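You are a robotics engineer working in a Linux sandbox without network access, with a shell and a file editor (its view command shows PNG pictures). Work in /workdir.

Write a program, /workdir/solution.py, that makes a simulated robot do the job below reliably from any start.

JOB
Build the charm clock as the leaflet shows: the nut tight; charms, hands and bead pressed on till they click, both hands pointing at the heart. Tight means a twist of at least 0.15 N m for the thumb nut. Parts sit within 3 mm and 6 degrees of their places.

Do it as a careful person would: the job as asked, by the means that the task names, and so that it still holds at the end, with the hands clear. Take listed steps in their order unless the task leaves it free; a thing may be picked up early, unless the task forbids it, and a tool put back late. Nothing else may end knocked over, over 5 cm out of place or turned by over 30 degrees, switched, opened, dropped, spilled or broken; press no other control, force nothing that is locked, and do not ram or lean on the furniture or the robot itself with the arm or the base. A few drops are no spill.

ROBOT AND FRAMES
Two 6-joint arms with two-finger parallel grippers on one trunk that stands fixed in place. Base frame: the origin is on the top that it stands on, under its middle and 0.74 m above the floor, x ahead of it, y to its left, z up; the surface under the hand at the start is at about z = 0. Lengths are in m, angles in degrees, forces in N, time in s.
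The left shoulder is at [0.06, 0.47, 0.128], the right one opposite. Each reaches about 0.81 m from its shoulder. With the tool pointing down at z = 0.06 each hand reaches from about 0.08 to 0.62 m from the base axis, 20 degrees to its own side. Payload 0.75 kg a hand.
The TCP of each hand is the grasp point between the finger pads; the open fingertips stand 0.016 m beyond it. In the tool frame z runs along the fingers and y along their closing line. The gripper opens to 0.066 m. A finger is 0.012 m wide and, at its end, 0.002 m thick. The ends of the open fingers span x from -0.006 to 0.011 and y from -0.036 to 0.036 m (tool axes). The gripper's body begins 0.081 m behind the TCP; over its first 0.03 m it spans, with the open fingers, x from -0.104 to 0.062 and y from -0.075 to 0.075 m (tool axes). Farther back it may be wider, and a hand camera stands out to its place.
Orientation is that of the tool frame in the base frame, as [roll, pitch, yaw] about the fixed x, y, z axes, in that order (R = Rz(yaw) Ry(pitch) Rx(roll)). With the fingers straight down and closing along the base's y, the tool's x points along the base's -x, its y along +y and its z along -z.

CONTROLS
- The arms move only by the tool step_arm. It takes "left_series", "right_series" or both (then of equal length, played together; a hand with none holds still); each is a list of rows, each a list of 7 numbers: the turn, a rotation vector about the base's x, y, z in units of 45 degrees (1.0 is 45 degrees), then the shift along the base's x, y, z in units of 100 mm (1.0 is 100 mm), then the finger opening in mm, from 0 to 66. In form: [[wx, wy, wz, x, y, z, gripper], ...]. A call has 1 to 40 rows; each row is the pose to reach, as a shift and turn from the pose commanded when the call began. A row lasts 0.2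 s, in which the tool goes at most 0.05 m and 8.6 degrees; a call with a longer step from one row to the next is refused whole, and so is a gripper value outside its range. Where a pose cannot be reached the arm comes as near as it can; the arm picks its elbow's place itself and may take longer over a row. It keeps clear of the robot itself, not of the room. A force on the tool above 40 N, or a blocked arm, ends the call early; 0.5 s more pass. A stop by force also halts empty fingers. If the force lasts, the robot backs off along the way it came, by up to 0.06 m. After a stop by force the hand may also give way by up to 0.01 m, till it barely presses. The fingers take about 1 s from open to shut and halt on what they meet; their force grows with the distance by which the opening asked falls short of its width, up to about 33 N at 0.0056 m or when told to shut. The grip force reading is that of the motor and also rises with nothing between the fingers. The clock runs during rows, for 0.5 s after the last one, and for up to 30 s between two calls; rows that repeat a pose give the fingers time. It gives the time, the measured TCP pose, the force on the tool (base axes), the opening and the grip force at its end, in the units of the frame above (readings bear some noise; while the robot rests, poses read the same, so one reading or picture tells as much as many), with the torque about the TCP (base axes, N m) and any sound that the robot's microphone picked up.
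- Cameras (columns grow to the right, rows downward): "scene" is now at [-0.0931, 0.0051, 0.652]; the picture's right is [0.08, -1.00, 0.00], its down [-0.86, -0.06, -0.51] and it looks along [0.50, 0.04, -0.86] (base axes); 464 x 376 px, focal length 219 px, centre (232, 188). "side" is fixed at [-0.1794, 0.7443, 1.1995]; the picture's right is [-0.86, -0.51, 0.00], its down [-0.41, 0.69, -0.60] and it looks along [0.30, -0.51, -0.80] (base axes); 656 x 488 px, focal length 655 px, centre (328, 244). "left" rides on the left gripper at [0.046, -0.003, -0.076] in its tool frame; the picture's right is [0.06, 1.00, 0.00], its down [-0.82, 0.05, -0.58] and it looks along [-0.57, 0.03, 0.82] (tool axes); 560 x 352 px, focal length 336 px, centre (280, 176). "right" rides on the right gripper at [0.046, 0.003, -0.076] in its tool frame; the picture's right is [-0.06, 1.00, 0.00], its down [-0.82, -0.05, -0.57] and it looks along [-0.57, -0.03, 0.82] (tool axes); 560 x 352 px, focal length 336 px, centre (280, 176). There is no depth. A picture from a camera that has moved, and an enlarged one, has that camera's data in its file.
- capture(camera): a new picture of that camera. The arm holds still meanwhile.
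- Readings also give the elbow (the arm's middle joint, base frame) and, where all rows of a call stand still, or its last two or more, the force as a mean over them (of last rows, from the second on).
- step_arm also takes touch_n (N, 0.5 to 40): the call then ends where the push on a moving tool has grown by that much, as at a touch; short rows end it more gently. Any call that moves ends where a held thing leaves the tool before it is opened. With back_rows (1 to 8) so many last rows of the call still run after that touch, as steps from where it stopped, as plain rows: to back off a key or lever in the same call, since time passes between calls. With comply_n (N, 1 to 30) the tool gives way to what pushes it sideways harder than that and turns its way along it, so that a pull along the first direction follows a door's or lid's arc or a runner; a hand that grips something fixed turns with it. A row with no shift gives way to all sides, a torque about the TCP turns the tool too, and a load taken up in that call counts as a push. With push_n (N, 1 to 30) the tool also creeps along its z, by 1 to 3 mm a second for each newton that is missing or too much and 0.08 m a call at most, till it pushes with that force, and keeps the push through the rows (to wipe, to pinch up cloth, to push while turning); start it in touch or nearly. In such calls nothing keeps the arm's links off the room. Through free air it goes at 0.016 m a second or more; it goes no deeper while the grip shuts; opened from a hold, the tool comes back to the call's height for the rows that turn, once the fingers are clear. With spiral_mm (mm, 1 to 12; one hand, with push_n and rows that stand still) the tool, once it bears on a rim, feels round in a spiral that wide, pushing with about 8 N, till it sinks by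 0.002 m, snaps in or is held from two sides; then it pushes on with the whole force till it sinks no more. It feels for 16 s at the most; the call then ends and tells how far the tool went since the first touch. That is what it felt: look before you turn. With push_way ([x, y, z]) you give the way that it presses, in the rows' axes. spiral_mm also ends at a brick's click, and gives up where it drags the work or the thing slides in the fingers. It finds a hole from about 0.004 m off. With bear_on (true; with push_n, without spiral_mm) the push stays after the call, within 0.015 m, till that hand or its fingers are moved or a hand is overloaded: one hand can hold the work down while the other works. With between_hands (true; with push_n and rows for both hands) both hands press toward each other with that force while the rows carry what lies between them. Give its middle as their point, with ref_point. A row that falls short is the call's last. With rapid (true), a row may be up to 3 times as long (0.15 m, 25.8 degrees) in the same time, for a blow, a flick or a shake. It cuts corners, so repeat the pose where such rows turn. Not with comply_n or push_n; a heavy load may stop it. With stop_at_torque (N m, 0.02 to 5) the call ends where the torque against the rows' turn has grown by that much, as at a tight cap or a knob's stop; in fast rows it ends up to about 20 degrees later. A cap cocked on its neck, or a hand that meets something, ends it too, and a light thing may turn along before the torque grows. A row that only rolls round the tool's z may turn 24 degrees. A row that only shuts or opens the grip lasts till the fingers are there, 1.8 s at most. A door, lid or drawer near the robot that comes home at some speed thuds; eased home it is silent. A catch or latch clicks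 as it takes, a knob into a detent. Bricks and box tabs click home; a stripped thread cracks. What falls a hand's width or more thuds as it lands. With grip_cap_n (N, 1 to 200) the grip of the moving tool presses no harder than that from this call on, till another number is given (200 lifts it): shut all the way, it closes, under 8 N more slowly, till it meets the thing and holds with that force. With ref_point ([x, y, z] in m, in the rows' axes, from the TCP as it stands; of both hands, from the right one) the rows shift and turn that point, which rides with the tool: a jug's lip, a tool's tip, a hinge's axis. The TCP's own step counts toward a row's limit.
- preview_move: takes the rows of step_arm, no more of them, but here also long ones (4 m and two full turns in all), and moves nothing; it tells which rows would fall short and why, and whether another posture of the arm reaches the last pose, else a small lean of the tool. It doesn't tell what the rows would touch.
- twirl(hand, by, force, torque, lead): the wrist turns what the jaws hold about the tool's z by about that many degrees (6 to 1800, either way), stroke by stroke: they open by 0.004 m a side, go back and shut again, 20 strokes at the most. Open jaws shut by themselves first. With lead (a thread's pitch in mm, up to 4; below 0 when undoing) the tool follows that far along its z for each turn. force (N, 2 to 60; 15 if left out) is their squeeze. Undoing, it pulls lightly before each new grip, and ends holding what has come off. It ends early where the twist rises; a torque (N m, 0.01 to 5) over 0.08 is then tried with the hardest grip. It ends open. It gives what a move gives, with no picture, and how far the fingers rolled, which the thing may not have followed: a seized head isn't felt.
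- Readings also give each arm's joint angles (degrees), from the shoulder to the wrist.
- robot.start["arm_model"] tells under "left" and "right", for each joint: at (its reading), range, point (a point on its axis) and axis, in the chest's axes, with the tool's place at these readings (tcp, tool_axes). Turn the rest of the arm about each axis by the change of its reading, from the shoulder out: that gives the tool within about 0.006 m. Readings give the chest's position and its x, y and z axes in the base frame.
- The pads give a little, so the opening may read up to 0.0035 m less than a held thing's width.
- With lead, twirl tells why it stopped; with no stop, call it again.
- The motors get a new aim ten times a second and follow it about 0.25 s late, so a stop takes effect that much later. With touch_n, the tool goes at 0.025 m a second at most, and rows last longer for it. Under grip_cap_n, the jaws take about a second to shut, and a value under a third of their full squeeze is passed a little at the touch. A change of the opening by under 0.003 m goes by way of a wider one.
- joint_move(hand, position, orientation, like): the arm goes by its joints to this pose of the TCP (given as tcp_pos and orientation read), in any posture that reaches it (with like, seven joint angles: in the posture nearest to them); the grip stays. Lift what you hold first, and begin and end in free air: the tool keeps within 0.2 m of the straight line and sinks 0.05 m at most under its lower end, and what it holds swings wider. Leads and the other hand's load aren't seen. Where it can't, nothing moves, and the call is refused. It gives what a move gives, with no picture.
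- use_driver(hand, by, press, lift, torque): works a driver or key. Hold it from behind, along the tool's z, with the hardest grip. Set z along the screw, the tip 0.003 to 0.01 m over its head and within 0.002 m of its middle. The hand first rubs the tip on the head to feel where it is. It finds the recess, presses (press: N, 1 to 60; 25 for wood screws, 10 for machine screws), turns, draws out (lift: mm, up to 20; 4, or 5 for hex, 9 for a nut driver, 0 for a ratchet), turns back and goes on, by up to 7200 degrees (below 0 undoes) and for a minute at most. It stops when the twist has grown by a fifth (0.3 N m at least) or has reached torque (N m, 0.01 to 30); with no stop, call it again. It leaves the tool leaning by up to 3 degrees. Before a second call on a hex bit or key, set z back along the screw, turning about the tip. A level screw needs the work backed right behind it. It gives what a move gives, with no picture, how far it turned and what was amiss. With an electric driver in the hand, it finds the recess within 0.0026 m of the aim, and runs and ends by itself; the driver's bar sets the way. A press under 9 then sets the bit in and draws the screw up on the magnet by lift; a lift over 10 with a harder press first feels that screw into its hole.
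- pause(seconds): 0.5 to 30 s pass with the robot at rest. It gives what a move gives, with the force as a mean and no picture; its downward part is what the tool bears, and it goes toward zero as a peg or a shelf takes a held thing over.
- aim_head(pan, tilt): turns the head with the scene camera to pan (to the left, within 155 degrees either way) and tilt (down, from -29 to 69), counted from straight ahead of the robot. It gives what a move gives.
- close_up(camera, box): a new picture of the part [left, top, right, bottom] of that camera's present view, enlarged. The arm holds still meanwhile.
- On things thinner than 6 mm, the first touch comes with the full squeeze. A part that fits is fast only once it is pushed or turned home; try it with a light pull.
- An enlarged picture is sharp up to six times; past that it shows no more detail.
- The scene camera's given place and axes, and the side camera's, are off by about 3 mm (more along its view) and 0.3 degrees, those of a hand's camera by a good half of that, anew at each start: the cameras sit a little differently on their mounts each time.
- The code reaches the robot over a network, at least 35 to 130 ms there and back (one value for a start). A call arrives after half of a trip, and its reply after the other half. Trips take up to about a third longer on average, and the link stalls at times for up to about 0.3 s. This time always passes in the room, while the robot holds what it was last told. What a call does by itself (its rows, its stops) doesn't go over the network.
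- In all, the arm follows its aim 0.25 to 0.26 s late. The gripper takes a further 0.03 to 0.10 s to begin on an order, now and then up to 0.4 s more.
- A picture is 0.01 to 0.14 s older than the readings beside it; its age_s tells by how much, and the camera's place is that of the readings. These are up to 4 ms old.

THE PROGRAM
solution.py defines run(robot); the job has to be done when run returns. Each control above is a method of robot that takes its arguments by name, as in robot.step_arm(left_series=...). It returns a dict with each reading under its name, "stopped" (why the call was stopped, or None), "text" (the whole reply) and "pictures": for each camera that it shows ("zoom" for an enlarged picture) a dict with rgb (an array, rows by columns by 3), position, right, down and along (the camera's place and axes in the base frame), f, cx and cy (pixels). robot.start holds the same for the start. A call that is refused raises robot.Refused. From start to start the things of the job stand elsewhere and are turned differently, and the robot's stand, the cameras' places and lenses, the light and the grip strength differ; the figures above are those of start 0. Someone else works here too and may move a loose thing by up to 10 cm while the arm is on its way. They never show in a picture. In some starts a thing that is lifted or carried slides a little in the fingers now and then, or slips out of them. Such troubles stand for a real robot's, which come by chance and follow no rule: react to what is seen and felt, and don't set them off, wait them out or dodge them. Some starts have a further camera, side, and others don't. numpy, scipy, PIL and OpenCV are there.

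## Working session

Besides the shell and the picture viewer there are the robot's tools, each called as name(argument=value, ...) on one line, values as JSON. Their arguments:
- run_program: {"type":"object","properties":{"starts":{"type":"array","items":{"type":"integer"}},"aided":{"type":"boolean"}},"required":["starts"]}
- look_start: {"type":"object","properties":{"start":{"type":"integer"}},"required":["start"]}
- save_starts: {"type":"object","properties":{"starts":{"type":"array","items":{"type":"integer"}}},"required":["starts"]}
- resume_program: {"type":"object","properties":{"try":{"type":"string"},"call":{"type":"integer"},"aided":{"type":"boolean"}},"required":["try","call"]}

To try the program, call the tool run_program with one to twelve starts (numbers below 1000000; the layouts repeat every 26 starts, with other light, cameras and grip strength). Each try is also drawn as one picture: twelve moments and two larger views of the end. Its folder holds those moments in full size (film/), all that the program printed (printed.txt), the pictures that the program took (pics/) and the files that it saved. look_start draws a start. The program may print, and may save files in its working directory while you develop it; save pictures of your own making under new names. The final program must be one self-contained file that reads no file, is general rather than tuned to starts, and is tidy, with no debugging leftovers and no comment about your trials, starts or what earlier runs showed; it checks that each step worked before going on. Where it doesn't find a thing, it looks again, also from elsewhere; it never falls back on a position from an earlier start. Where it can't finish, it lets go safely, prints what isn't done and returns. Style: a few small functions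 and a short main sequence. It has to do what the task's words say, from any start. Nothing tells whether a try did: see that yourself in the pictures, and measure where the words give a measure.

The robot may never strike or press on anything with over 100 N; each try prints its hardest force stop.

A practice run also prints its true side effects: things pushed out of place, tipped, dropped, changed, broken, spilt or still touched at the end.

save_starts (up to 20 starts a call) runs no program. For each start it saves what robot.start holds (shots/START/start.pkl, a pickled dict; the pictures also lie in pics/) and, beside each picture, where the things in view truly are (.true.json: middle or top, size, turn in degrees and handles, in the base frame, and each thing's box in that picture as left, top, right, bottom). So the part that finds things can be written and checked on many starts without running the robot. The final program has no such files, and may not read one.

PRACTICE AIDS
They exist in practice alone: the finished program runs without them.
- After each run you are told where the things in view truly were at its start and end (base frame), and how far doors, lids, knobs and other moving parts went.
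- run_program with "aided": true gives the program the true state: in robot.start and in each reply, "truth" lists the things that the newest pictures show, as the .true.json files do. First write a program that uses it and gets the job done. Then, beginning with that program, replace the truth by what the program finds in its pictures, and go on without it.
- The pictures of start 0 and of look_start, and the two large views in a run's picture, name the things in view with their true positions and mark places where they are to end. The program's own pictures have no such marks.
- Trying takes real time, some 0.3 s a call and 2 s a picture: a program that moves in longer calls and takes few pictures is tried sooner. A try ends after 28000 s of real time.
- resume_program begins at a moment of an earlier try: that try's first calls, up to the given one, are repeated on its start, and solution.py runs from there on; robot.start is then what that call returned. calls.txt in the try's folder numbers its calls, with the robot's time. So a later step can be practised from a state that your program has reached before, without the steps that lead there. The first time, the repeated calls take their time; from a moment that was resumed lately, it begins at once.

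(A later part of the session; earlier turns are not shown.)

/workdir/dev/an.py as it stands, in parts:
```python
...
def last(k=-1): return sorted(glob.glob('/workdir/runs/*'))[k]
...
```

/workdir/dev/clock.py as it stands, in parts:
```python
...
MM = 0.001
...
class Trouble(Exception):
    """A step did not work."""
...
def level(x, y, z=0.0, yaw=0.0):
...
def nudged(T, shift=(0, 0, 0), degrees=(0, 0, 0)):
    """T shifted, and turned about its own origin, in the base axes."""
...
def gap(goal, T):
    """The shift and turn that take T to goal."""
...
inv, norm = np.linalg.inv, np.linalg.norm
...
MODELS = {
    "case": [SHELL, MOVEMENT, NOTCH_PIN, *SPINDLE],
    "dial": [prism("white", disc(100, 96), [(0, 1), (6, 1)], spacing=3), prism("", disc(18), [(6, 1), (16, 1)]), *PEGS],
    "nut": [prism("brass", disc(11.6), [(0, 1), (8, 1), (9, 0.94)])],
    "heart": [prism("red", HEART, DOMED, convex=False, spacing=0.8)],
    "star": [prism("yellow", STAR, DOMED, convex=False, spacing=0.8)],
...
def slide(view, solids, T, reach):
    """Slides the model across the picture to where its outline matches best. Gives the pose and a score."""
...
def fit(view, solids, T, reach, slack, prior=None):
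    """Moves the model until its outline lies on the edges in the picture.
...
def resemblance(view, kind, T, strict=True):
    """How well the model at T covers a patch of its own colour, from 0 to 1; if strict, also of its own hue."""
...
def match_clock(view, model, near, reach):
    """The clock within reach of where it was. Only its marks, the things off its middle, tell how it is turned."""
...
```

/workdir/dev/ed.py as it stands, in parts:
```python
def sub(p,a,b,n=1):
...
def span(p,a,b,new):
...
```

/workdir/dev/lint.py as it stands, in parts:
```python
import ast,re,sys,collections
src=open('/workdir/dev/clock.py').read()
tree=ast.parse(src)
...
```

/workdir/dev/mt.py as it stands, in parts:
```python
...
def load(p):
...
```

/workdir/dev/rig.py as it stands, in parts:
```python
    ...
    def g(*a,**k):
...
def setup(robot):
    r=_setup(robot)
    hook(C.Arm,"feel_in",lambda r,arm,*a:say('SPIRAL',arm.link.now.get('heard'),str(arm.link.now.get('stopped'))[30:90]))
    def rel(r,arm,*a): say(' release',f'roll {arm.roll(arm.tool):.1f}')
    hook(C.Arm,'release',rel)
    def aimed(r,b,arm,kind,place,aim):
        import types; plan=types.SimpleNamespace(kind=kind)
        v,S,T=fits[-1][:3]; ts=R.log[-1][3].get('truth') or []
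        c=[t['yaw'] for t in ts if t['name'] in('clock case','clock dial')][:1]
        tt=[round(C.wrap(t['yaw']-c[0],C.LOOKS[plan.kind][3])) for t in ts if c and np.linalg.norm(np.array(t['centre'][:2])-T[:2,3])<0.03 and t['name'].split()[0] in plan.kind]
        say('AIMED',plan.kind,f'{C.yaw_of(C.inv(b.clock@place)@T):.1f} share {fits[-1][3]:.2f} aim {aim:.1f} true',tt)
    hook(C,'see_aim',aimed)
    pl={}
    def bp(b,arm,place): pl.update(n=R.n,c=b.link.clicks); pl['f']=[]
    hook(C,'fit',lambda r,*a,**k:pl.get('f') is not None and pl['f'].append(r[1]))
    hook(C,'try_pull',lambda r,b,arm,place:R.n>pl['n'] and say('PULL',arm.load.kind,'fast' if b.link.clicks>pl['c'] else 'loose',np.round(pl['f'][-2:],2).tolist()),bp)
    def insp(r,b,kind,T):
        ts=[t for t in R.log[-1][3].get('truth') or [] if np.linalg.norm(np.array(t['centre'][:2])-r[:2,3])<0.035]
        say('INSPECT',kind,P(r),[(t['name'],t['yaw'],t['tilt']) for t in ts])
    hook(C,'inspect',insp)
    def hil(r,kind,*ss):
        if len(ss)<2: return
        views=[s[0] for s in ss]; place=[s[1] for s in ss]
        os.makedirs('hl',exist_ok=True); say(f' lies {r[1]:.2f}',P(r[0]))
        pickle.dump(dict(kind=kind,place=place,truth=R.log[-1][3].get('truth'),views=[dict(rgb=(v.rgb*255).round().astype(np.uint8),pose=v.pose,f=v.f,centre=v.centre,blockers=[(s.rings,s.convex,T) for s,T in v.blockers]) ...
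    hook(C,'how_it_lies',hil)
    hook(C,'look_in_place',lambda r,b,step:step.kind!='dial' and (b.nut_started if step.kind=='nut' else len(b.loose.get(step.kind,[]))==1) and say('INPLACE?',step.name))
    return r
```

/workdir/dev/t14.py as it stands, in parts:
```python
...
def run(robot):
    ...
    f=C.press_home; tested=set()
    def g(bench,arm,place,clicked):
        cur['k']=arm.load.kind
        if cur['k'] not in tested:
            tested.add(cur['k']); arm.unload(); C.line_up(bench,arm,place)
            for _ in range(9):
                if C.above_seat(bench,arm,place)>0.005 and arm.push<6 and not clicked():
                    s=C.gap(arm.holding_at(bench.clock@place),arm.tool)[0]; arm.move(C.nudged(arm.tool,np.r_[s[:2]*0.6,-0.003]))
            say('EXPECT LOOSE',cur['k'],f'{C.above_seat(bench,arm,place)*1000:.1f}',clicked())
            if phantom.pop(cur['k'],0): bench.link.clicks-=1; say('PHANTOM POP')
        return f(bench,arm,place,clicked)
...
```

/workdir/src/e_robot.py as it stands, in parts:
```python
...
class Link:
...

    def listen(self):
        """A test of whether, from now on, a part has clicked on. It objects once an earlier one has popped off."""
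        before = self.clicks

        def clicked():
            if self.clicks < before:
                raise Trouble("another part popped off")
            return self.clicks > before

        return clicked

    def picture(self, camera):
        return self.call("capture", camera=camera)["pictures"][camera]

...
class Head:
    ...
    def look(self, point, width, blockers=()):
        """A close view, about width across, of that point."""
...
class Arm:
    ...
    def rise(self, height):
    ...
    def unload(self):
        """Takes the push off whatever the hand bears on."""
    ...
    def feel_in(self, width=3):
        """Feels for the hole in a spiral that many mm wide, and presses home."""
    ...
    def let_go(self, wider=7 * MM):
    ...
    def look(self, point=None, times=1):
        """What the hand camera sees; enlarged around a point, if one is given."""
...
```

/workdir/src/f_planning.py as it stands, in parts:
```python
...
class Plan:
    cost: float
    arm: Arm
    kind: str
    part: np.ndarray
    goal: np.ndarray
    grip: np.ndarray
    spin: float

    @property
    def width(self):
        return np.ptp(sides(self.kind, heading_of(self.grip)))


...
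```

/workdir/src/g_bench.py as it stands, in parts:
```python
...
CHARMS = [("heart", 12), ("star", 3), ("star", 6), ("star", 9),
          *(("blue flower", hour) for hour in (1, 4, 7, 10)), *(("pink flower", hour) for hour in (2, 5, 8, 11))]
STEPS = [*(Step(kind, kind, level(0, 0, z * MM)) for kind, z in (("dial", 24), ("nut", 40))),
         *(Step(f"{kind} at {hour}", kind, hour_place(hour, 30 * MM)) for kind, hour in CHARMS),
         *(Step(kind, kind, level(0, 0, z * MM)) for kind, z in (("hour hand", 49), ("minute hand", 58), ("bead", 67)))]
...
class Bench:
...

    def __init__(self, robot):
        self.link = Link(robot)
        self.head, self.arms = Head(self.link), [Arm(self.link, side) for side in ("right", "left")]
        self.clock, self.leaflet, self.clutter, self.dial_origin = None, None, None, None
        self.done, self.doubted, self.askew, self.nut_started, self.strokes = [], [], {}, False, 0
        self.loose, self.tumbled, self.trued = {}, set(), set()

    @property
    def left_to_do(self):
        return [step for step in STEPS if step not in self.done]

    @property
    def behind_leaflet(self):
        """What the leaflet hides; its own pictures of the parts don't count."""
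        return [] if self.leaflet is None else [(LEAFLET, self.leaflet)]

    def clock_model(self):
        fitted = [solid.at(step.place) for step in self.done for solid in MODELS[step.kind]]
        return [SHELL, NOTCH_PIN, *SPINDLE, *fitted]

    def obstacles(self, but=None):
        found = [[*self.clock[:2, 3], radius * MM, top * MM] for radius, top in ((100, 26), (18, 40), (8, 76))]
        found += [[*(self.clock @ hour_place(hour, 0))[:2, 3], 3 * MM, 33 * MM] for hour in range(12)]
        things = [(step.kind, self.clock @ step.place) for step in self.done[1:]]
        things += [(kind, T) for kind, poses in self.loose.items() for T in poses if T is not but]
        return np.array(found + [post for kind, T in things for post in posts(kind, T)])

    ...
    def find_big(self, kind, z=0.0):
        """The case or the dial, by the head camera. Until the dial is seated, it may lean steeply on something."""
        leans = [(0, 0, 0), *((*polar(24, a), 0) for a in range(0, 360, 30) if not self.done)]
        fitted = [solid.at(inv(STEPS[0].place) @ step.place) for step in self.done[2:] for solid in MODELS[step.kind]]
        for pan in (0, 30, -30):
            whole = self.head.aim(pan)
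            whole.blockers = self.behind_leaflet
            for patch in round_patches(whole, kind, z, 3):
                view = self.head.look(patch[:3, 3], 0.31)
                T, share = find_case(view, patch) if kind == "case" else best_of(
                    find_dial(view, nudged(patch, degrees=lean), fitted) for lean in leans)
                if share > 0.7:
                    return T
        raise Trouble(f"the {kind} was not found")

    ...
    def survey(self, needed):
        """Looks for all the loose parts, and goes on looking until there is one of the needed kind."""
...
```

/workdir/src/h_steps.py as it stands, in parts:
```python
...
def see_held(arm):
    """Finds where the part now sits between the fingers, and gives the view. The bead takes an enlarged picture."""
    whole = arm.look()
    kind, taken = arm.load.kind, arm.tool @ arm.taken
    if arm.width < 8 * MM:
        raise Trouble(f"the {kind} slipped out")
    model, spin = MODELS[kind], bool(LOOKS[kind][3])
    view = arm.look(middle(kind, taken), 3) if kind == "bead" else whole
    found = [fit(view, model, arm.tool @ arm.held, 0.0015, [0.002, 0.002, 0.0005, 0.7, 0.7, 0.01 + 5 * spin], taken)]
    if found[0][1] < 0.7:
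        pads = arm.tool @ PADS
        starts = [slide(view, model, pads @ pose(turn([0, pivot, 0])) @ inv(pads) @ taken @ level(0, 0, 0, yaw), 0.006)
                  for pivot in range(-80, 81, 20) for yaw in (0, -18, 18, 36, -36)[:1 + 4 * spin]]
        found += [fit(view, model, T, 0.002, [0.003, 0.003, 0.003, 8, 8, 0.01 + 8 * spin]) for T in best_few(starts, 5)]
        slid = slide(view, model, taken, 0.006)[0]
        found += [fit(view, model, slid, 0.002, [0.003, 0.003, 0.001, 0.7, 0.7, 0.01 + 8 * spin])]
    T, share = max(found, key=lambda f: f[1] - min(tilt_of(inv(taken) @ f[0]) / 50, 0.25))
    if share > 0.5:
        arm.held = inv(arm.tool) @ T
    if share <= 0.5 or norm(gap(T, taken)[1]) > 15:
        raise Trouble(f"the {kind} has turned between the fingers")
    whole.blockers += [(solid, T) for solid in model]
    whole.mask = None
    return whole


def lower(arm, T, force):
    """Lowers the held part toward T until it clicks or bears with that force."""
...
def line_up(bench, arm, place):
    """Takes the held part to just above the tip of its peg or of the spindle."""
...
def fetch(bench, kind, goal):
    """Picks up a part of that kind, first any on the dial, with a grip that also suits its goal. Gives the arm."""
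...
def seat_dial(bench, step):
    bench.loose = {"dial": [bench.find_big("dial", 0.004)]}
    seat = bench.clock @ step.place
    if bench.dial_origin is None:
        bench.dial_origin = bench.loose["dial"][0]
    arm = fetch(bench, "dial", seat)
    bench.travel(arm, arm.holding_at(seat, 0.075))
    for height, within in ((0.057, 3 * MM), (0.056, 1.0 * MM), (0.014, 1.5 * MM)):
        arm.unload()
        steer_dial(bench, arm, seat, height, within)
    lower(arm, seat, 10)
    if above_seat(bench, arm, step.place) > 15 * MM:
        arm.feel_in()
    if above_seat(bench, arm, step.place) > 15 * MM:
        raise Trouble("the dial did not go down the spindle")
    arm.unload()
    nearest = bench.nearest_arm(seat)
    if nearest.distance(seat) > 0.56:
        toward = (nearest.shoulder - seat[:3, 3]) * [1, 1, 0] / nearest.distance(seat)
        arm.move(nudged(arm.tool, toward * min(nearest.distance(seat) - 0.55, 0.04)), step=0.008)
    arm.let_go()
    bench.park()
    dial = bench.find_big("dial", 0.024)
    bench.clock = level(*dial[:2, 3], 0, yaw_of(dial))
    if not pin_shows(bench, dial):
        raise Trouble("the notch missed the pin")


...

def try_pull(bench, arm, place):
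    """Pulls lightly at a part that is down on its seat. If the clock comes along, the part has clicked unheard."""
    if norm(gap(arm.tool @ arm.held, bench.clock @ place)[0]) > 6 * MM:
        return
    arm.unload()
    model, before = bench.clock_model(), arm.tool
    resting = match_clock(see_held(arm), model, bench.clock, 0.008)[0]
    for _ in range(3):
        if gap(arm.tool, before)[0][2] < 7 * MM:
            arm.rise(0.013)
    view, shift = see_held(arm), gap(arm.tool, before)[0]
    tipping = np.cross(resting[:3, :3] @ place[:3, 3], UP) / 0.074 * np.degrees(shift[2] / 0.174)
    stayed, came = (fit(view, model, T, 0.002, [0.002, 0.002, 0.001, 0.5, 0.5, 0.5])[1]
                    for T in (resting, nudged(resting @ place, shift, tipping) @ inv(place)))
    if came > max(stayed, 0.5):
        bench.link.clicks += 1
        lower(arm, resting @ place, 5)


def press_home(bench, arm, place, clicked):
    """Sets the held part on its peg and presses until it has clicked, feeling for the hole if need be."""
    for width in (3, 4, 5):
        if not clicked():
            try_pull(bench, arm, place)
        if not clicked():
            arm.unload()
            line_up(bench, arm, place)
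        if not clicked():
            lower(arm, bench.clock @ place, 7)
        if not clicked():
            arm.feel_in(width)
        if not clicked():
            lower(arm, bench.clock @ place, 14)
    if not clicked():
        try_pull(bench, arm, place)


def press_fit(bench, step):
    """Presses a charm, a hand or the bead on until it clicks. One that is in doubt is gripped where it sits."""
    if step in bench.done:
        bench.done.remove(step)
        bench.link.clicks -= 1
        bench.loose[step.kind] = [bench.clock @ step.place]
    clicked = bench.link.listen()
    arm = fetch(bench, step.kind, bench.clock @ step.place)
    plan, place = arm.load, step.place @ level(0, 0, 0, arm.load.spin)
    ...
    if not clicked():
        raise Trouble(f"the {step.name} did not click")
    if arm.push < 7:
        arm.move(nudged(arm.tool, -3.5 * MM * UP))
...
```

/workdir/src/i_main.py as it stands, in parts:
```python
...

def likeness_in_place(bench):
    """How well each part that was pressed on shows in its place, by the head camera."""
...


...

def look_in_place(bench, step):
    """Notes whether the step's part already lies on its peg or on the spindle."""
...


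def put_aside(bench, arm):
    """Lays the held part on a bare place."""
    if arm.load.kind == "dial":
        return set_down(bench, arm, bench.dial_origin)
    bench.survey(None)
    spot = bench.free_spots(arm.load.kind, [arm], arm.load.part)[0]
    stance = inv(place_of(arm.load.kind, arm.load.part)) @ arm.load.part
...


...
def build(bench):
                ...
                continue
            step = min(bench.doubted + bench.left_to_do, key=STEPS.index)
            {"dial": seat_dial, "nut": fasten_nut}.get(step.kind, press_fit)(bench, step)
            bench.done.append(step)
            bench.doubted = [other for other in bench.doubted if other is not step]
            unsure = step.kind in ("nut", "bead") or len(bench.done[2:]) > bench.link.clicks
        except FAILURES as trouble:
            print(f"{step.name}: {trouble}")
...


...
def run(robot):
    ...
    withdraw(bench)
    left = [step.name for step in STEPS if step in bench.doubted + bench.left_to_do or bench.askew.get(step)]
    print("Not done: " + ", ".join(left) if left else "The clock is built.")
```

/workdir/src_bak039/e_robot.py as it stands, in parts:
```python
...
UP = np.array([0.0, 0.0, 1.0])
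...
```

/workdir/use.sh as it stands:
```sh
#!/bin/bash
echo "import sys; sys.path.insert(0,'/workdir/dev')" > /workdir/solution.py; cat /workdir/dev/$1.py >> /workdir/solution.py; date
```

```bash
cd /workdir && cat > /tmp/p.py <<'EOF'
import sys; sys.path.insert(0,'/workdir/dev')
from ed import *
span('src/e_robot.py','    def listen(self)','    def picture(self','')
sub('src/g_bench.py','''    def clock_model(self):''','''    @property
    def pressed(self):
        """The steps done whose parts have clicked on."""
        return self.done[2:]

    def clicked(self):
        """Whether one more part has clicked on. It objects once an earlier one has popped off."""
        if self.link.clicks < len(self.pressed):
            raise Trouble("another part popped off")
        return self.link.clicks > len(self.pressed)

    def clock_model(self):''')
sub('src/g_bench.py','for step in self.done[2:] for solid','for step in self.pressed for solid')
sub('src/g_bench.py','= [], [], {}, False, 0','= [], set(), {}, False, 0')
sub('src/f_planning.py','''    spin: float

''','''    spin: float
    shaky: bool = False

''')
sub('src/h_steps.py','''    if share <= 0.5 or norm(gap(T, taken)[1]) > 15:
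        raise''','''    arm.load.shaky = share <= 0.5 or norm(gap(T, taken)[1]) > 15
    if arm.load.shaky:
        raise''')
span('src/h_steps.py','def try_pull','    if arm.push < 7:','''def look_past(arm):
    """What the hand camera sees round the held part."""
    view = arm.look()
    view.blockers += [(solid, arm.tool @ arm.held) for solid in MODELS[arm.load.kind]]
    return view


def try_pull(bench, arm, place):
    """Pulls lightly at a part that is down on its seat, since a click may go unheard.

    If the clock comes along, level or tipping over its far rim, the part is fast. A pop now is the part's own.
    """
    if norm(gap(arm.tool @ arm.held, bench.clock @ place)[0]) > 15 * MM:
        return
    arm.unload()
    model, before = bench.clock_model(), arm.tool
    resting = match_clock(look_past(arm), model, bench.clock, 0.012)[0]
    for _ in range(3):
        if gap(arm.tool, before)[0][2] < 7 * MM:
            arm.rise(0.013)
    view, shift, seat = look_past(arm), gap(arm.tool, before)[0], resting @ place
    tipping = np.cross(gap(seat, resting)[0], UP) / 0.074 * np.degrees(shift[2] / 0.174)
    poses = [resting, *(nudged(seat, shift, share * tipping) @ inv(place) for share in (0, 0.5, 1))]
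    stayed, *came = (fit(view, model, T, 0.002, [0.002, 0.002, 0.001, 0.5, 0.5, 0.5])[1] for T in poses)
    fast = bench.link.clicks >= len(bench.pressed) and max(came) > max(stayed, 0.5)
    bench.link.clicks = len(bench.pressed) + int(fast)
    if fast:
        lower(arm, seat, 5)


def press_home(bench, arm, place):
    """Sets the held part on its peg and presses until it has clicked, feeling for the hole if need be."""
    for width in (3, 4, 5):
        if not bench.clicked():
            try_pull(bench, arm, place)
        if not bench.clicked():
            arm.unload()
            line_up(bench, arm, place)
        if not bench.clicked():
            lower(arm, bench.clock @ place, 7)
        if not bench.clicked():
            arm.feel_in(width)
        if not bench.clicked():
            lower(arm, bench.clock @ place, 14)
    if not bench.clicked():
        try_pull(bench, arm, place)


def take_up_again(bench, step):
    """Grips a part that is in doubt where it sits; from then on it counts as not clicked on. Gives the arm."""
    bench.doubted.remove(step)
    bench.done.remove(step)
    bench.loose[step.kind] = [bench.clock @ step.place]
    arm = fetch(bench, step.kind, bench.clock @ step.place)
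    bench.link.clicks = len(bench.pressed)
    return arm


def press_fit(bench, step):
    """Presses a charm, a hand or the bead on until it clicks."""
    arm = take_up_again(bench, step) if step in bench.done else fetch(bench, step.kind, bench.clock @ step.place)
    plan, place = arm.load, step.place @ level(0, 0, 0, arm.load.spin)
    press_home(bench, arm, place)
    if not bench.clicked():
        raise Trouble(f"the {step.name} did not click")
''')
sub('src/h_steps.py','''    if not clicked():
        raise Trouble(f"the {step.name} popped''','''    if not bench.clicked():
        raise Trouble(f"the {step.name} popped''')
span('src/i_main.py','def likeness_in_place','def look_in_place','''def missing_charms(bench):
    """The charms pressed on that don't show in their places to the head camera, the surest first."""
    hands = [(solid, bench.clock @ step.place) for step in bench.pressed if "hand" in step.kind
             for solid in MODELS[step.kind]]
    view, scores = bench.head.look(bench.clock[:3, 3] + 0.03 * UP, 0.24, hands), {}
    for step in bench.pressed[:len(CHARMS)]:
        scores[step] = resemblance(view, step.kind, slide(view, MODELS[step.kind], bench.clock @ step.place, 0.002)[0])
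    return sorted((step for step in scores if scores[step] < 0.45), key=scores.get)


def recount(bench, last):
    """Brings the steps done into line with the clicks and pops that were heard.

    A part that popped is missing from its place, or else lies loose on it near the last step's and is in doubt.
    """
    popped = len(bench.pressed) - bench.link.clicks
    if popped < 0:
        bench.done += bench.left_to_do[:1]
    if popped > 0:
        missing = missing_charms(bench)[:popped]
        bench.done = [step for step in bench.done if step not in missing]
        near = [step for step in bench.pressed if norm(gap(step.place, last.place)[0]) < 0.045]
        if len(missing) < popped:
            bench.doubted |= {step for step in near if step.place[2, 3] == max(other.place[2, 3] for other in near)}
    bench.doubted &= set(bench.done)
    bench.link.clicks = len(bench.pressed)


''')
sub('src/g_bench.py','''        return self.done[2:]
''','''        return [step for step in STEPS[2:] if step in self.done]
''')
sub('src/i_main.py','for step in bench.pressed[:len(CHARMS)]:','for step in (step for step in bench.pressed if step.kind in dict(CHARMS)):')
sub('src/i_main.py','''    """Lays the held part on a bare place."""''','''    """Lays the held part on a bare place; one that sits badly in the fingers is not first carried up for a look."""''')
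sub('src/i_main.py','''    bench.survey(None)
    spot''','''    if not arm.load.shaky:
        bench.survey(None)
    spot''')
sub('src/i_main.py','''            arm.let_go()
    if not bench.done and''','''            arm.let_go()
        if arm.load and arm.load.shaky:
            put_aside(bench, arm)
    if not bench.done and''')
sub('src/i_main.py','step = min(bench.doubted + bench.left_to_do, key=STEPS.index)','step = min([*bench.doubted, *bench.left_to_do], key=STEPS.index)')
sub('src/i_main.py','''            bench.doubted = [other for other in bench.doubted if other is not step]
            unsure = step.kind in ("nut", "bead") or len(bench.done[2:]) > bench.link.clicks
''','''            bench.link.clicks = min(bench.link.clicks, len(bench.pressed))
            unsure = step.kind in ("nut", "bead") or bench.link.clicks < len(bench.pressed)
''')
sub('src/i_main.py','if step in bench.doubted + bench.left_to_do or bench.askew.get(step)]','if step not in bench.done or step in bench.doubted or bench.askew.get(step)]')
sub('dev/rig.py',"np.round(pl['f'][-2:],2)","np.round(pl['f'][-4:],2)")
for t in ('t12','t13','t14'):
    sub(f'dev/{t}.py',"def g(bench,arm,place,clicked):","def g(bench,arm,place):\n        clicked=bench.clicked")
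    sub(f'dev/{t}.py',",clicked)",")")
EOF
python3 /tmp/p.py && python3 dev/build.py && python3 dev/lint.py; grep -n "done\[2:\]\|listen\|likeness_in" src/*.py dev/rig.py; sed -n 1,200p src/i_main.py | sed -n 76,135p
```

```text
0 long lines []
triple blanks 0
    recount(bench, last)
    for arm in bench.arms:
        if arm.load:
            put_aside(bench, arm)
    bench.park()
    if bench.left_to_do:
        look_in_place(bench, bench.left_to_do[0])


def build(bench):
    """Works through the leaflet; after a trouble it takes stock and tries again."""
    tries, unsure, step = collections.Counter(), True, STEPS[0]
    while (bench.doubted or bench.left_to_do or unsure) and tries[step] < 10:
        try:
            if unsure:
                take_stock(bench, step)
                unsure = False
                continue
            step = min([*bench.doubted, *bench.left_to_do], key=STEPS.index)
            {"dial": seat_dial, "nut": fasten_nut}.get(step.kind, press_fit)(bench, step)
            bench.done.append(step)
            bench.link.clicks = min(bench.link.clicks, len(bench.pressed))
            unsure = step.kind in ("nut", "bead") or bench.link.clicks < len(bench.pressed)
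        except FAILURES as trouble:
            print(f"{step.name}: {trouble}")
            bench.tumbled |= {step.kind} & EDGES.keys()
            for arm in bench.arms:
                arm.mishaps.append(arm.tool)
            unsure = True
        tries[step] += 1


def withdraw(bench):
    """Puts back what is still in the fingers and takes the hands clear."""
    for arm in bench.arms:
        with contextlib.suppress(*FAILURES):
            if arm.load:
                set_down(bench, arm, arm.load.part)
        with contextlib.suppress(*FAILURES):
            if not arm.opening:
                arm.let_go()
            bench.park(arm)


def run(robot):
    bench = Bench(robot)
    with contextlib.suppress(*FAILURES):
        bench.park()
        for arm in bench.arms:
            arm.find_fingers()
    build(bench)
    withdraw(bench)
    left = [step.name for step in STEPS if step not in bench.done or step in bench.doubted or bench.askew.get(step)]
    print("Not done: " + ", ".join(left) if left else "The clock is built.")
```

```bash
cd /workdir && tail -qn1 runs/052*/out.txt; nproc; ./use.sh t14
```

```text
[1685|1898s] END real 3233s
[1751|2083s] END real 3471s
[1153|1244s] END real 2077s
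[952|1022s] END real 1511s
[1124|1227s] END real 2044s
[1647|1805s] END real 2968s
2
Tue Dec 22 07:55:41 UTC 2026
```

run_program(starts=[321,312,320,334], aided=true)

```text
start 321: the program ran to its end; ended at 791 s after 733 calls; force stops 0; side effects: none; picture: runs/053_start321/film.png
truly, at the start (base frame, m): clock case middle [0.342, -0.05, 0.037], turned -93.0 degrees; clock dial middle [0.378, 0.291, 0.014], turned 19.0 degrees; thumb nut middle [0.512, 0.085, 0.005], turned -152.0 degrees; flower charm middle [0.164, -0.123, 0.006], turned 92.0 degrees; star charm middle [0.223, -0.195, 0.006], turned -120.0 degrees; flower charm middle [0.146, -0.236, 0.006], turned -169.0 degrees; heart charm middle [0.199, -0.442, 0.006], turned -4.0 degrees; flower charm middle [0.406, -0.224, 0.006], turned -56.0 degrees; flower charm middle [0.334, -0.22, 0.006], turned -29.0 degrees; star charm middle [0.321, -0.323, 0.006], turned 121.0 degrees; flower charm middle [0.394, -0.369, 0.006], turned 85.0 degrees; flower charm middle [0.484, -0.196, 0.006], turned 146.0 degrees; star charm middle [0.508, -0.285, 0.006], turned 131.0 degrees; flower charm middle [0.417, -0.292, 0.006], turned -61.0 degrees; flower charm middle [0.477, -0.384, 0.006], turned 145.0 degrees; hour hand middle [0.222, 0.161, 0.005], turned -23.0 degrees
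truly, at the end (base frame, m): clock case middle [0.316, -0.074, 0.037], turned -95.0 degrees; clock dial middle [0.315, -0.074, 0.032], turned -95.0 degrees; thumb nut middle [0.316, -0.074, 0.044], turned -174.0 degrees; flower charm middle [0.273, -0.134, 0.036], turned 48.0 degrees; star charm middle [0.308, -0.149, 0.036], turned -96.0 degrees; flower charm middle [0.146, -0.236, 0.006], turned -169.0 degrees; heart charm middle [0.389, -0.081, 0.036], turned -95.0 degrees; flower charm middle [0.406, -0.224, 0.006], turned -56.0 degrees; flower charm middle [0.376, -0.117, 0.036], turned -24.0 degrees; star charm middle [0.321, -0.323, 0.006], turned 121.0 degrees; flower charm middle [0.345, -0.142, 0.036], turned -168.0 degrees; flower charm middle [0.484, -0.196, 0.006], turned 146.0 degrees; star charm middle [0.508, -0.285, 0.006], turned 131.0 degrees; flower charm middle [0.417, -0.292, 0.006], turned -61.0 degrees; flower charm middle [0.477, -0.384, 0.006], turned 145.0 degrees; hour hand middle [0.335, -0.076, 0.055], turned -97.0 degrees
pink flower at 2: another part popped off
The clock is built.

start 312: the program ran to its end; ended at 1047 s after 993 calls; force stops 7, the hardest at 55 N; side effects: none; picture: runs/053_start312/film.png
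truly, at the start (base frame, m): clock case middle [0.332, 0.007, 0.037], turned -88.0 degrees; clock dial middle [0.425, 0.399, 0.008], turned 109.0 degrees; thumb nut middle [0.11, 0.134, 0.005], turned 129.0 degrees; flower charm middle [0.274, -0.132, 0.006], turned -30.0 degrees; star charm middle [0.235, -0.249, 0.006], turned 113.0 degrees; flower charm middle [0.163, -0.308, 0.006], turned -154.0 degrees; heart charm middle [0.282, -0.312, 0.006], turned -57.0 degrees; flower charm middle [0.284, -0.189, 0.006], turned -45.0 degrees; flower charm middle [0.288, -0.255, 0.006], turned -20.0 degrees; star charm middle [0.364, -0.326, 0.006], turned 6.0 degrees; flower charm middle [0.29, -0.405, 0.006], turned 88.0 degrees; flower charm middle [0.344, -0.188, 0.006], turned -57.0 degrees; star charm middle [0.449, -0.269, 0.006], turned -176.0 degrees; flower charm middle [0.461, -0.342, 0.006], turned -176.0 degrees; flower charm middle [0.525, -0.309, 0.006], turned 111.0 degrees; hour hand middle [0.168, 0.091, 0.005], turned 10.0 degrees
truly, at the end (base frame, m): clock case middle [0.221, 0.022, 0.037], turned -135.0 degrees; clock dial middle [0.221, 0.022, 0.032], turned -135.0 degrees; thumb nut middle [0.221, 0.022, 0.044], turned 98.0 degrees; flower charm middle [0.241, -0.051, 0.036], turned -64.0 degrees; star charm middle [0.169, -0.029, 0.036], turned 81.0 degrees; flower charm middle [0.163, -0.308, 0.006], turned -154.0 degrees; heart charm middle [0.274, -0.031, 0.036], turned -135.0 degrees; flower charm middle [0.202, -0.05, 0.036], turned -62.0 degrees; flower charm middle [0.288, -0.255, 0.006], turned -20.0 degrees; star charm middle [0.364, -0.326, 0.006], turned 6.0 degrees; flower charm middle [0.43, -0.282, 0.006], turned 72.0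 degrees; flower charm middle [0.15, 0.002, 0.036], turned -64.0 degrees; star charm middle [0.452, -0.269, 0.006], turned -173.0 degrees; flower charm middle [0.461, -0.342, 0.006], turned -176.0 degrees; flower charm middle [0.525, -0.309, 0.006], turned 111.0 degrees; hour hand middle [0.235, 0.009, 0.055], turned -135.0 degrees
dial: the dial slipped out
pink flower at 2: the pink flower slipped out
hour hand: another part popped off
bead: the bead did not click
bead: the bead has turned between the fingers
bead: the bead has turned between the fingers
bead: the arm was stopped
bead: the arm was stopped
bead: the arm was stopped
bead: the arm was stopped
bead: the arm was stopped
bead: the arm was stopped
bead: the arm was stopped
Not done: bead

start 320: the program ran to its end; ended at 1169 s after 1113 calls; force stops 0; side effects: none; picture: runs/053_start320/film.png
truly, at the start (base frame, m): clock case middle [0.437, 0.002, 0.037], turned 5.0 degrees; clock dial middle [0.218, 0.298, 0.013], turned 74.0 degrees; thumb nut middle [0.199, 0.062, 0.005], turned -160.0 degrees; flower charm middle [0.245, -0.024, 0.006], turned 64.0 degrees; star charm middle [0.202, -0.201, 0.006], turned -127.0 degrees; flower charm middle [0.286, -0.367, 0.006], turned -139.0 degrees; heart charm middle [0.19, -0.425, 0.006], turned -133.0 degrees; flower charm middle [0.279, -0.155, 0.006], turned 90.0 degrees; flower charm middle [0.368, -0.147, 0.006], turned -13.0 degrees; star charm middle [0.292, -0.272, 0.006], turned 24.0 degrees; flower charm middle [0.387, -0.387, 0.006], turned -96.0 degrees; flower charm middle [0.31, -0.206, 0.006], turned -109.0 degrees; star charm middle [0.504, -0.171, 0.006], turned 151.0 degrees; flower charm middle [0.416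, -0.281, 0.006], turned -164.0 degrees; flower charm middle [0.351, -0.264, 0.006], turned 0.0 degrees; minute hand middle [0.317, 0.229, 0.004], turned -10.0 degrees
truly, at the end (base frame, m): clock case middle [0.37, 0.069, 0.037], turned 15.0 degrees; clock dial middle [0.369, 0.07, 0.032], turned 15.0 degrees; thumb nut middle [0.37, 0.069, 0.044], turned -137.0 degrees; flower charm middle [0.388, 0.143, 0.036], turned 87.0 degrees; star charm middle [0.441, 0.089, 0.036], turned -56.0 degrees; flower charm middle [0.422, 0.122, 0.036], turned -56.0 degrees; heart charm middle [0.35, 0.142, 0.036], turned 15.0 degrees; flower charm middle [0.279, -0.155, 0.006], turned 90.0 degrees; flower charm middle [0.442, 0.052, 0.036], turned 14.0 degrees; star charm middle [0.292, -0.272, 0.006], turned 24.0 degrees; flower charm middle [0.387, -0.387, 0.006], turned -96.0 degrees; flower charm middle [0.31, -0.206, 0.006], turned -109.0 degrees; star charm middle [0.504, -0.171, 0.006], turned 151.0 degrees; flower charm middle [0.416, -0.281, 0.006], turned -164.0 degrees; flower charm middle [0.351, -0.264, 0.006], turned 0.0 degrees; hour hand middle [0.365, 0.088, 0.055], turned 15.0 degrees
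heart at 12: the heart at 12 did not click
pink flower at 2: another part popped off
minute hand: another part popped off
minute hand: the minute hand slipped out
The clock is built.

start 334: the program ran to its end; ended at 1826 s after 1526 calls; force stops 0; side effects: none; picture: runs/053_start334/film.png
truly, at the start (base frame, m): clock case middle [0.321, -0.059, 0.037], turned -86.0 degrees; clock dial middle [0.29, 0.363, 0.01], turned -134.0 degrees; thumb nut middle [0.361, 0.208, 0.005], turned -42.0 degrees; flower charm middle [0.137, -0.149, 0.006], turned 39.0 degrees; star charm middle [0.163, -0.204, 0.006], turned 100.0 degrees; flower charm middle [0.201, -0.351, 0.006], turned 144.0 degrees; heart charm middle [0.27, -0.437, 0.006], turned 122.0 degrees; flower charm middle [0.337, -0.249, 0.006], turned -92.0 degrees; flower charm middle [0.373, -0.313, 0.006], turned -49.0 degrees; star charm middle [0.226, -0.276, 0.006], turned 30.0 degrees; flower charm middle [0.144, -0.362, 0.006], turned 32.0 degrees; flower charm middle [0.386, -0.214, 0.006], turned -113.0 degrees; star charm middle [0.441, -0.282, 0.006], turned 96.0 degrees; flower charm middle [0.452, -0.419, 0.006], turned -160.0 degrees; flower charm middle [0.42, -0.472, 0.006], turned 20.0 degrees; hour hand middle [0.151, 0.058, 0.005], turned 21.0 degrees
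truly, at the end (base frame, m): clock case middle [0.272, -0.186, 0.037], turned -94.0 degrees; clock dial middle [0.271, -0.186, 0.037], turned -100.0 degrees; thumb nut middle [0.272, -0.186, 0.049], turned -106.0 degrees; flower charm middle [0.224, -0.242, 0.039], turned 44.0 degrees; star charm middle [0.16, -0.205, 0.006], turned 103.0 degrees; flower charm middle [0.201, -0.351, 0.006], turned 144.0 degrees; heart charm middle [0.344, -0.198, 0.044], turned -100.0 degrees; flower charm middle [0.35, -0.269, 0.006], turned -72.0 degrees; flower charm middle [0.373, -0.313, 0.006], turned -49.0 degrees; star charm middle [0.26, -0.258, 0.04], turned 44.0 degrees; flower charm middle [0.297, -0.255, 0.042], turned 44.0 degrees; flower charm middle [0.328, -0.234, 0.043], turned -101.0 degrees; star charm middle [0.441, -0.282, 0.006], turned 96.0 degrees; flower charm middle [0.452, -0.419, 0.006], turned -160.0 degrees; flower charm middle [0.42, -0.472, 0.006], turned 20.0 degrees; hour hand middle [0.147, -0.009, 0.005], turned -2.0 degrees
nut: the nut is not between the fingers
pink flower at 2: another part popped off
pink flower at 2: the pink flower slipped out
hour hand: the hour hand has turned between the fingers
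hour hand: the hour hand did not click
hour hand: the hour hand did not click
hour hand: the hour hand has turned between the fingers
hour hand: the hour hand did not click
hour hand: the hour hand did not click
hour hand: the hour hand did not click
hour hand: the hour hand did not click
hour hand: the hour hand did not click
hour hand: the hour hand did not click
Not done: hour hand, minute hand, bead
```

```bash
cd /workdir && for s in 321 312 320 334; do echo == $s; grep "UNHEARD\|PULL\|PHANTOM\|EVENT\|SPIRAL pop\|!! press_fit\|DONE" runs/053_start$s/out.txt | sed 's/|[0-9]*s\]//; s/^\[//; s/ None//; s/ flower//; s/ hand//; s/!! press_fit//; s/PULL/P/; s/ at [0-9]*//' | cut -c1-52 | grep -v "P .* loose \[\(1.0\|0.[89]\)" | tr '\n' ';' | cut -c1-2200; echo; done
```

```text
== 321
68 DONE dial;203 DONE nut;262 UNHEARD heart;274 EVENT pop;274 P heart loose [0.18, 0.88, 0.93, 0.92];291 DONE heart;326 UNHEARD star;344 P star fast [0.2, 0.76, 0.85, 0.95];349 DONE star;383 UNHEARD blue;395 EVENT pop;395 P blue loose [0.22, 0.54, 0.74, 0.74];411 DONE blue;439 DONE blue;458 PHANTOM POP;458  another part popped off;500 EVENT pop;501 P star loose [0.63, 0.07, 0.06, 0.11];517 DONE star;528 EVENT pop;551 DONE blue;584 DONE pink;639 DONE hour;686 DONE minute;730 DONE bead;

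== 312
24 EVENT thud stopped in row 15 (left): the held thi;78 DONE dial;214 DONE nut;268 UNHEARD heart;274 EVENT pop;284 EVENT pop;284 P heart loose [0.12, 0.79, 0.87, 0.88];301 DONE heart;341 UNHEARD star;346 EVENT pop;368 DONE star;397 EVENT pop;397 P blue loose [0.4, 0.52, 0.6, 0.95];416 DONE blue;444 DONE blue;456 EVENT stopped in row 14 (right): the held thing ;456  the pink slipped out;502 DONE pink;553 UNHEARD hour;554 SPIRAL pop  it sank and bears again, or is held ;554  another part popped off;617 DONE hour;668 DONE minute;786  the bead did not click;851  the bead has turned between the fingers;923 UNHEARD bead;930 EVENT pop;970  the bead has turned between the fingers;971 EVENT stopped in row 27 (right): the force on th;972 EVENT stopped in row 14 (right): the force on th;974 EVENT stopped in row 17 (right): the force on th;975 EVENT stopped in row 14 (right): the force on th;977 EVENT stopped in row 17 (right): the force on th;978 EVENT stopped in row 14 (right): the force on th;979 EVENT stopped in row 16 (right): the force on th;991 EVENT thud;

== 320
51 DONE dial;187 DONE nut;327  the heart did not click;381 UNHEARD heart;394 EVENT pop;394 P heart loose [0.13, 0.44, 0.46, 0.88];413 DONE heart;483 DONE star;522 UNHEARD blue;527 EVENT pop;545 DONE blue;583 DONE blue;629 PHANTOM POP;629  another part popped off;670 EVENT pop;688 DONE star;699 EVENT pop;721 DONE blue;754 DONE pink;802 UNHEARD hour;808 EVENT pop;834 DONE hour;879 UNHEARD minute;880 SPIRAL pop ;880  another part popped off;920 EVENT pop;946 DONE hour;964 EVENT stopped in row 11 (left): the held thing l;964  the minute slipped out;1012 DONE minute;1075 UNHEARD bead;1085 EVENT pop;1110 DONE bead;

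== 334
47 DONE dial;169 DONE nut;207 P heart loose [0.78, 0.11, 0.12, 0.12];227 DONE heart;262 UNHEARD star;281 P star fast [0.0, 1.0, 1.0, 1.0];287 DONE star;311 P blue loose [0.77, 0.15, 0.12, 0.76];324 UNHEARD blue;343 P blue fast [0.12, 0.59, 0.8, 0.81];349 DONE blue;383 DONE blue;431 PHANTOM POP;431  another part popped off;478 EVENT pop;478 P star loose [0.28, 0.73, 0.99, 1.0];496 DONE star;513 EVENT pop;513 P blue loose [0.68, 0.55, 0.66, 0.77];532 DONE blue;552 EVENT stopped in row 9 (right): the held thing l;552  the pink slipped out;600 DONE pink;614  the hour has turned between the fingers;705 P hour loose [0.24, 0.19, 0.2, 0.19];728  the hour did not click;820  the hour did not click;906  the hour has turned between the fingers;1017 P hour loose [0.17, 0.16, 0.17, 0.16];1017  the hour did not click;1117  the hour did not click;1219  the hour did not click;1321  the hour did not click;1417  the hour did not click;1511  the hour did not click;
```

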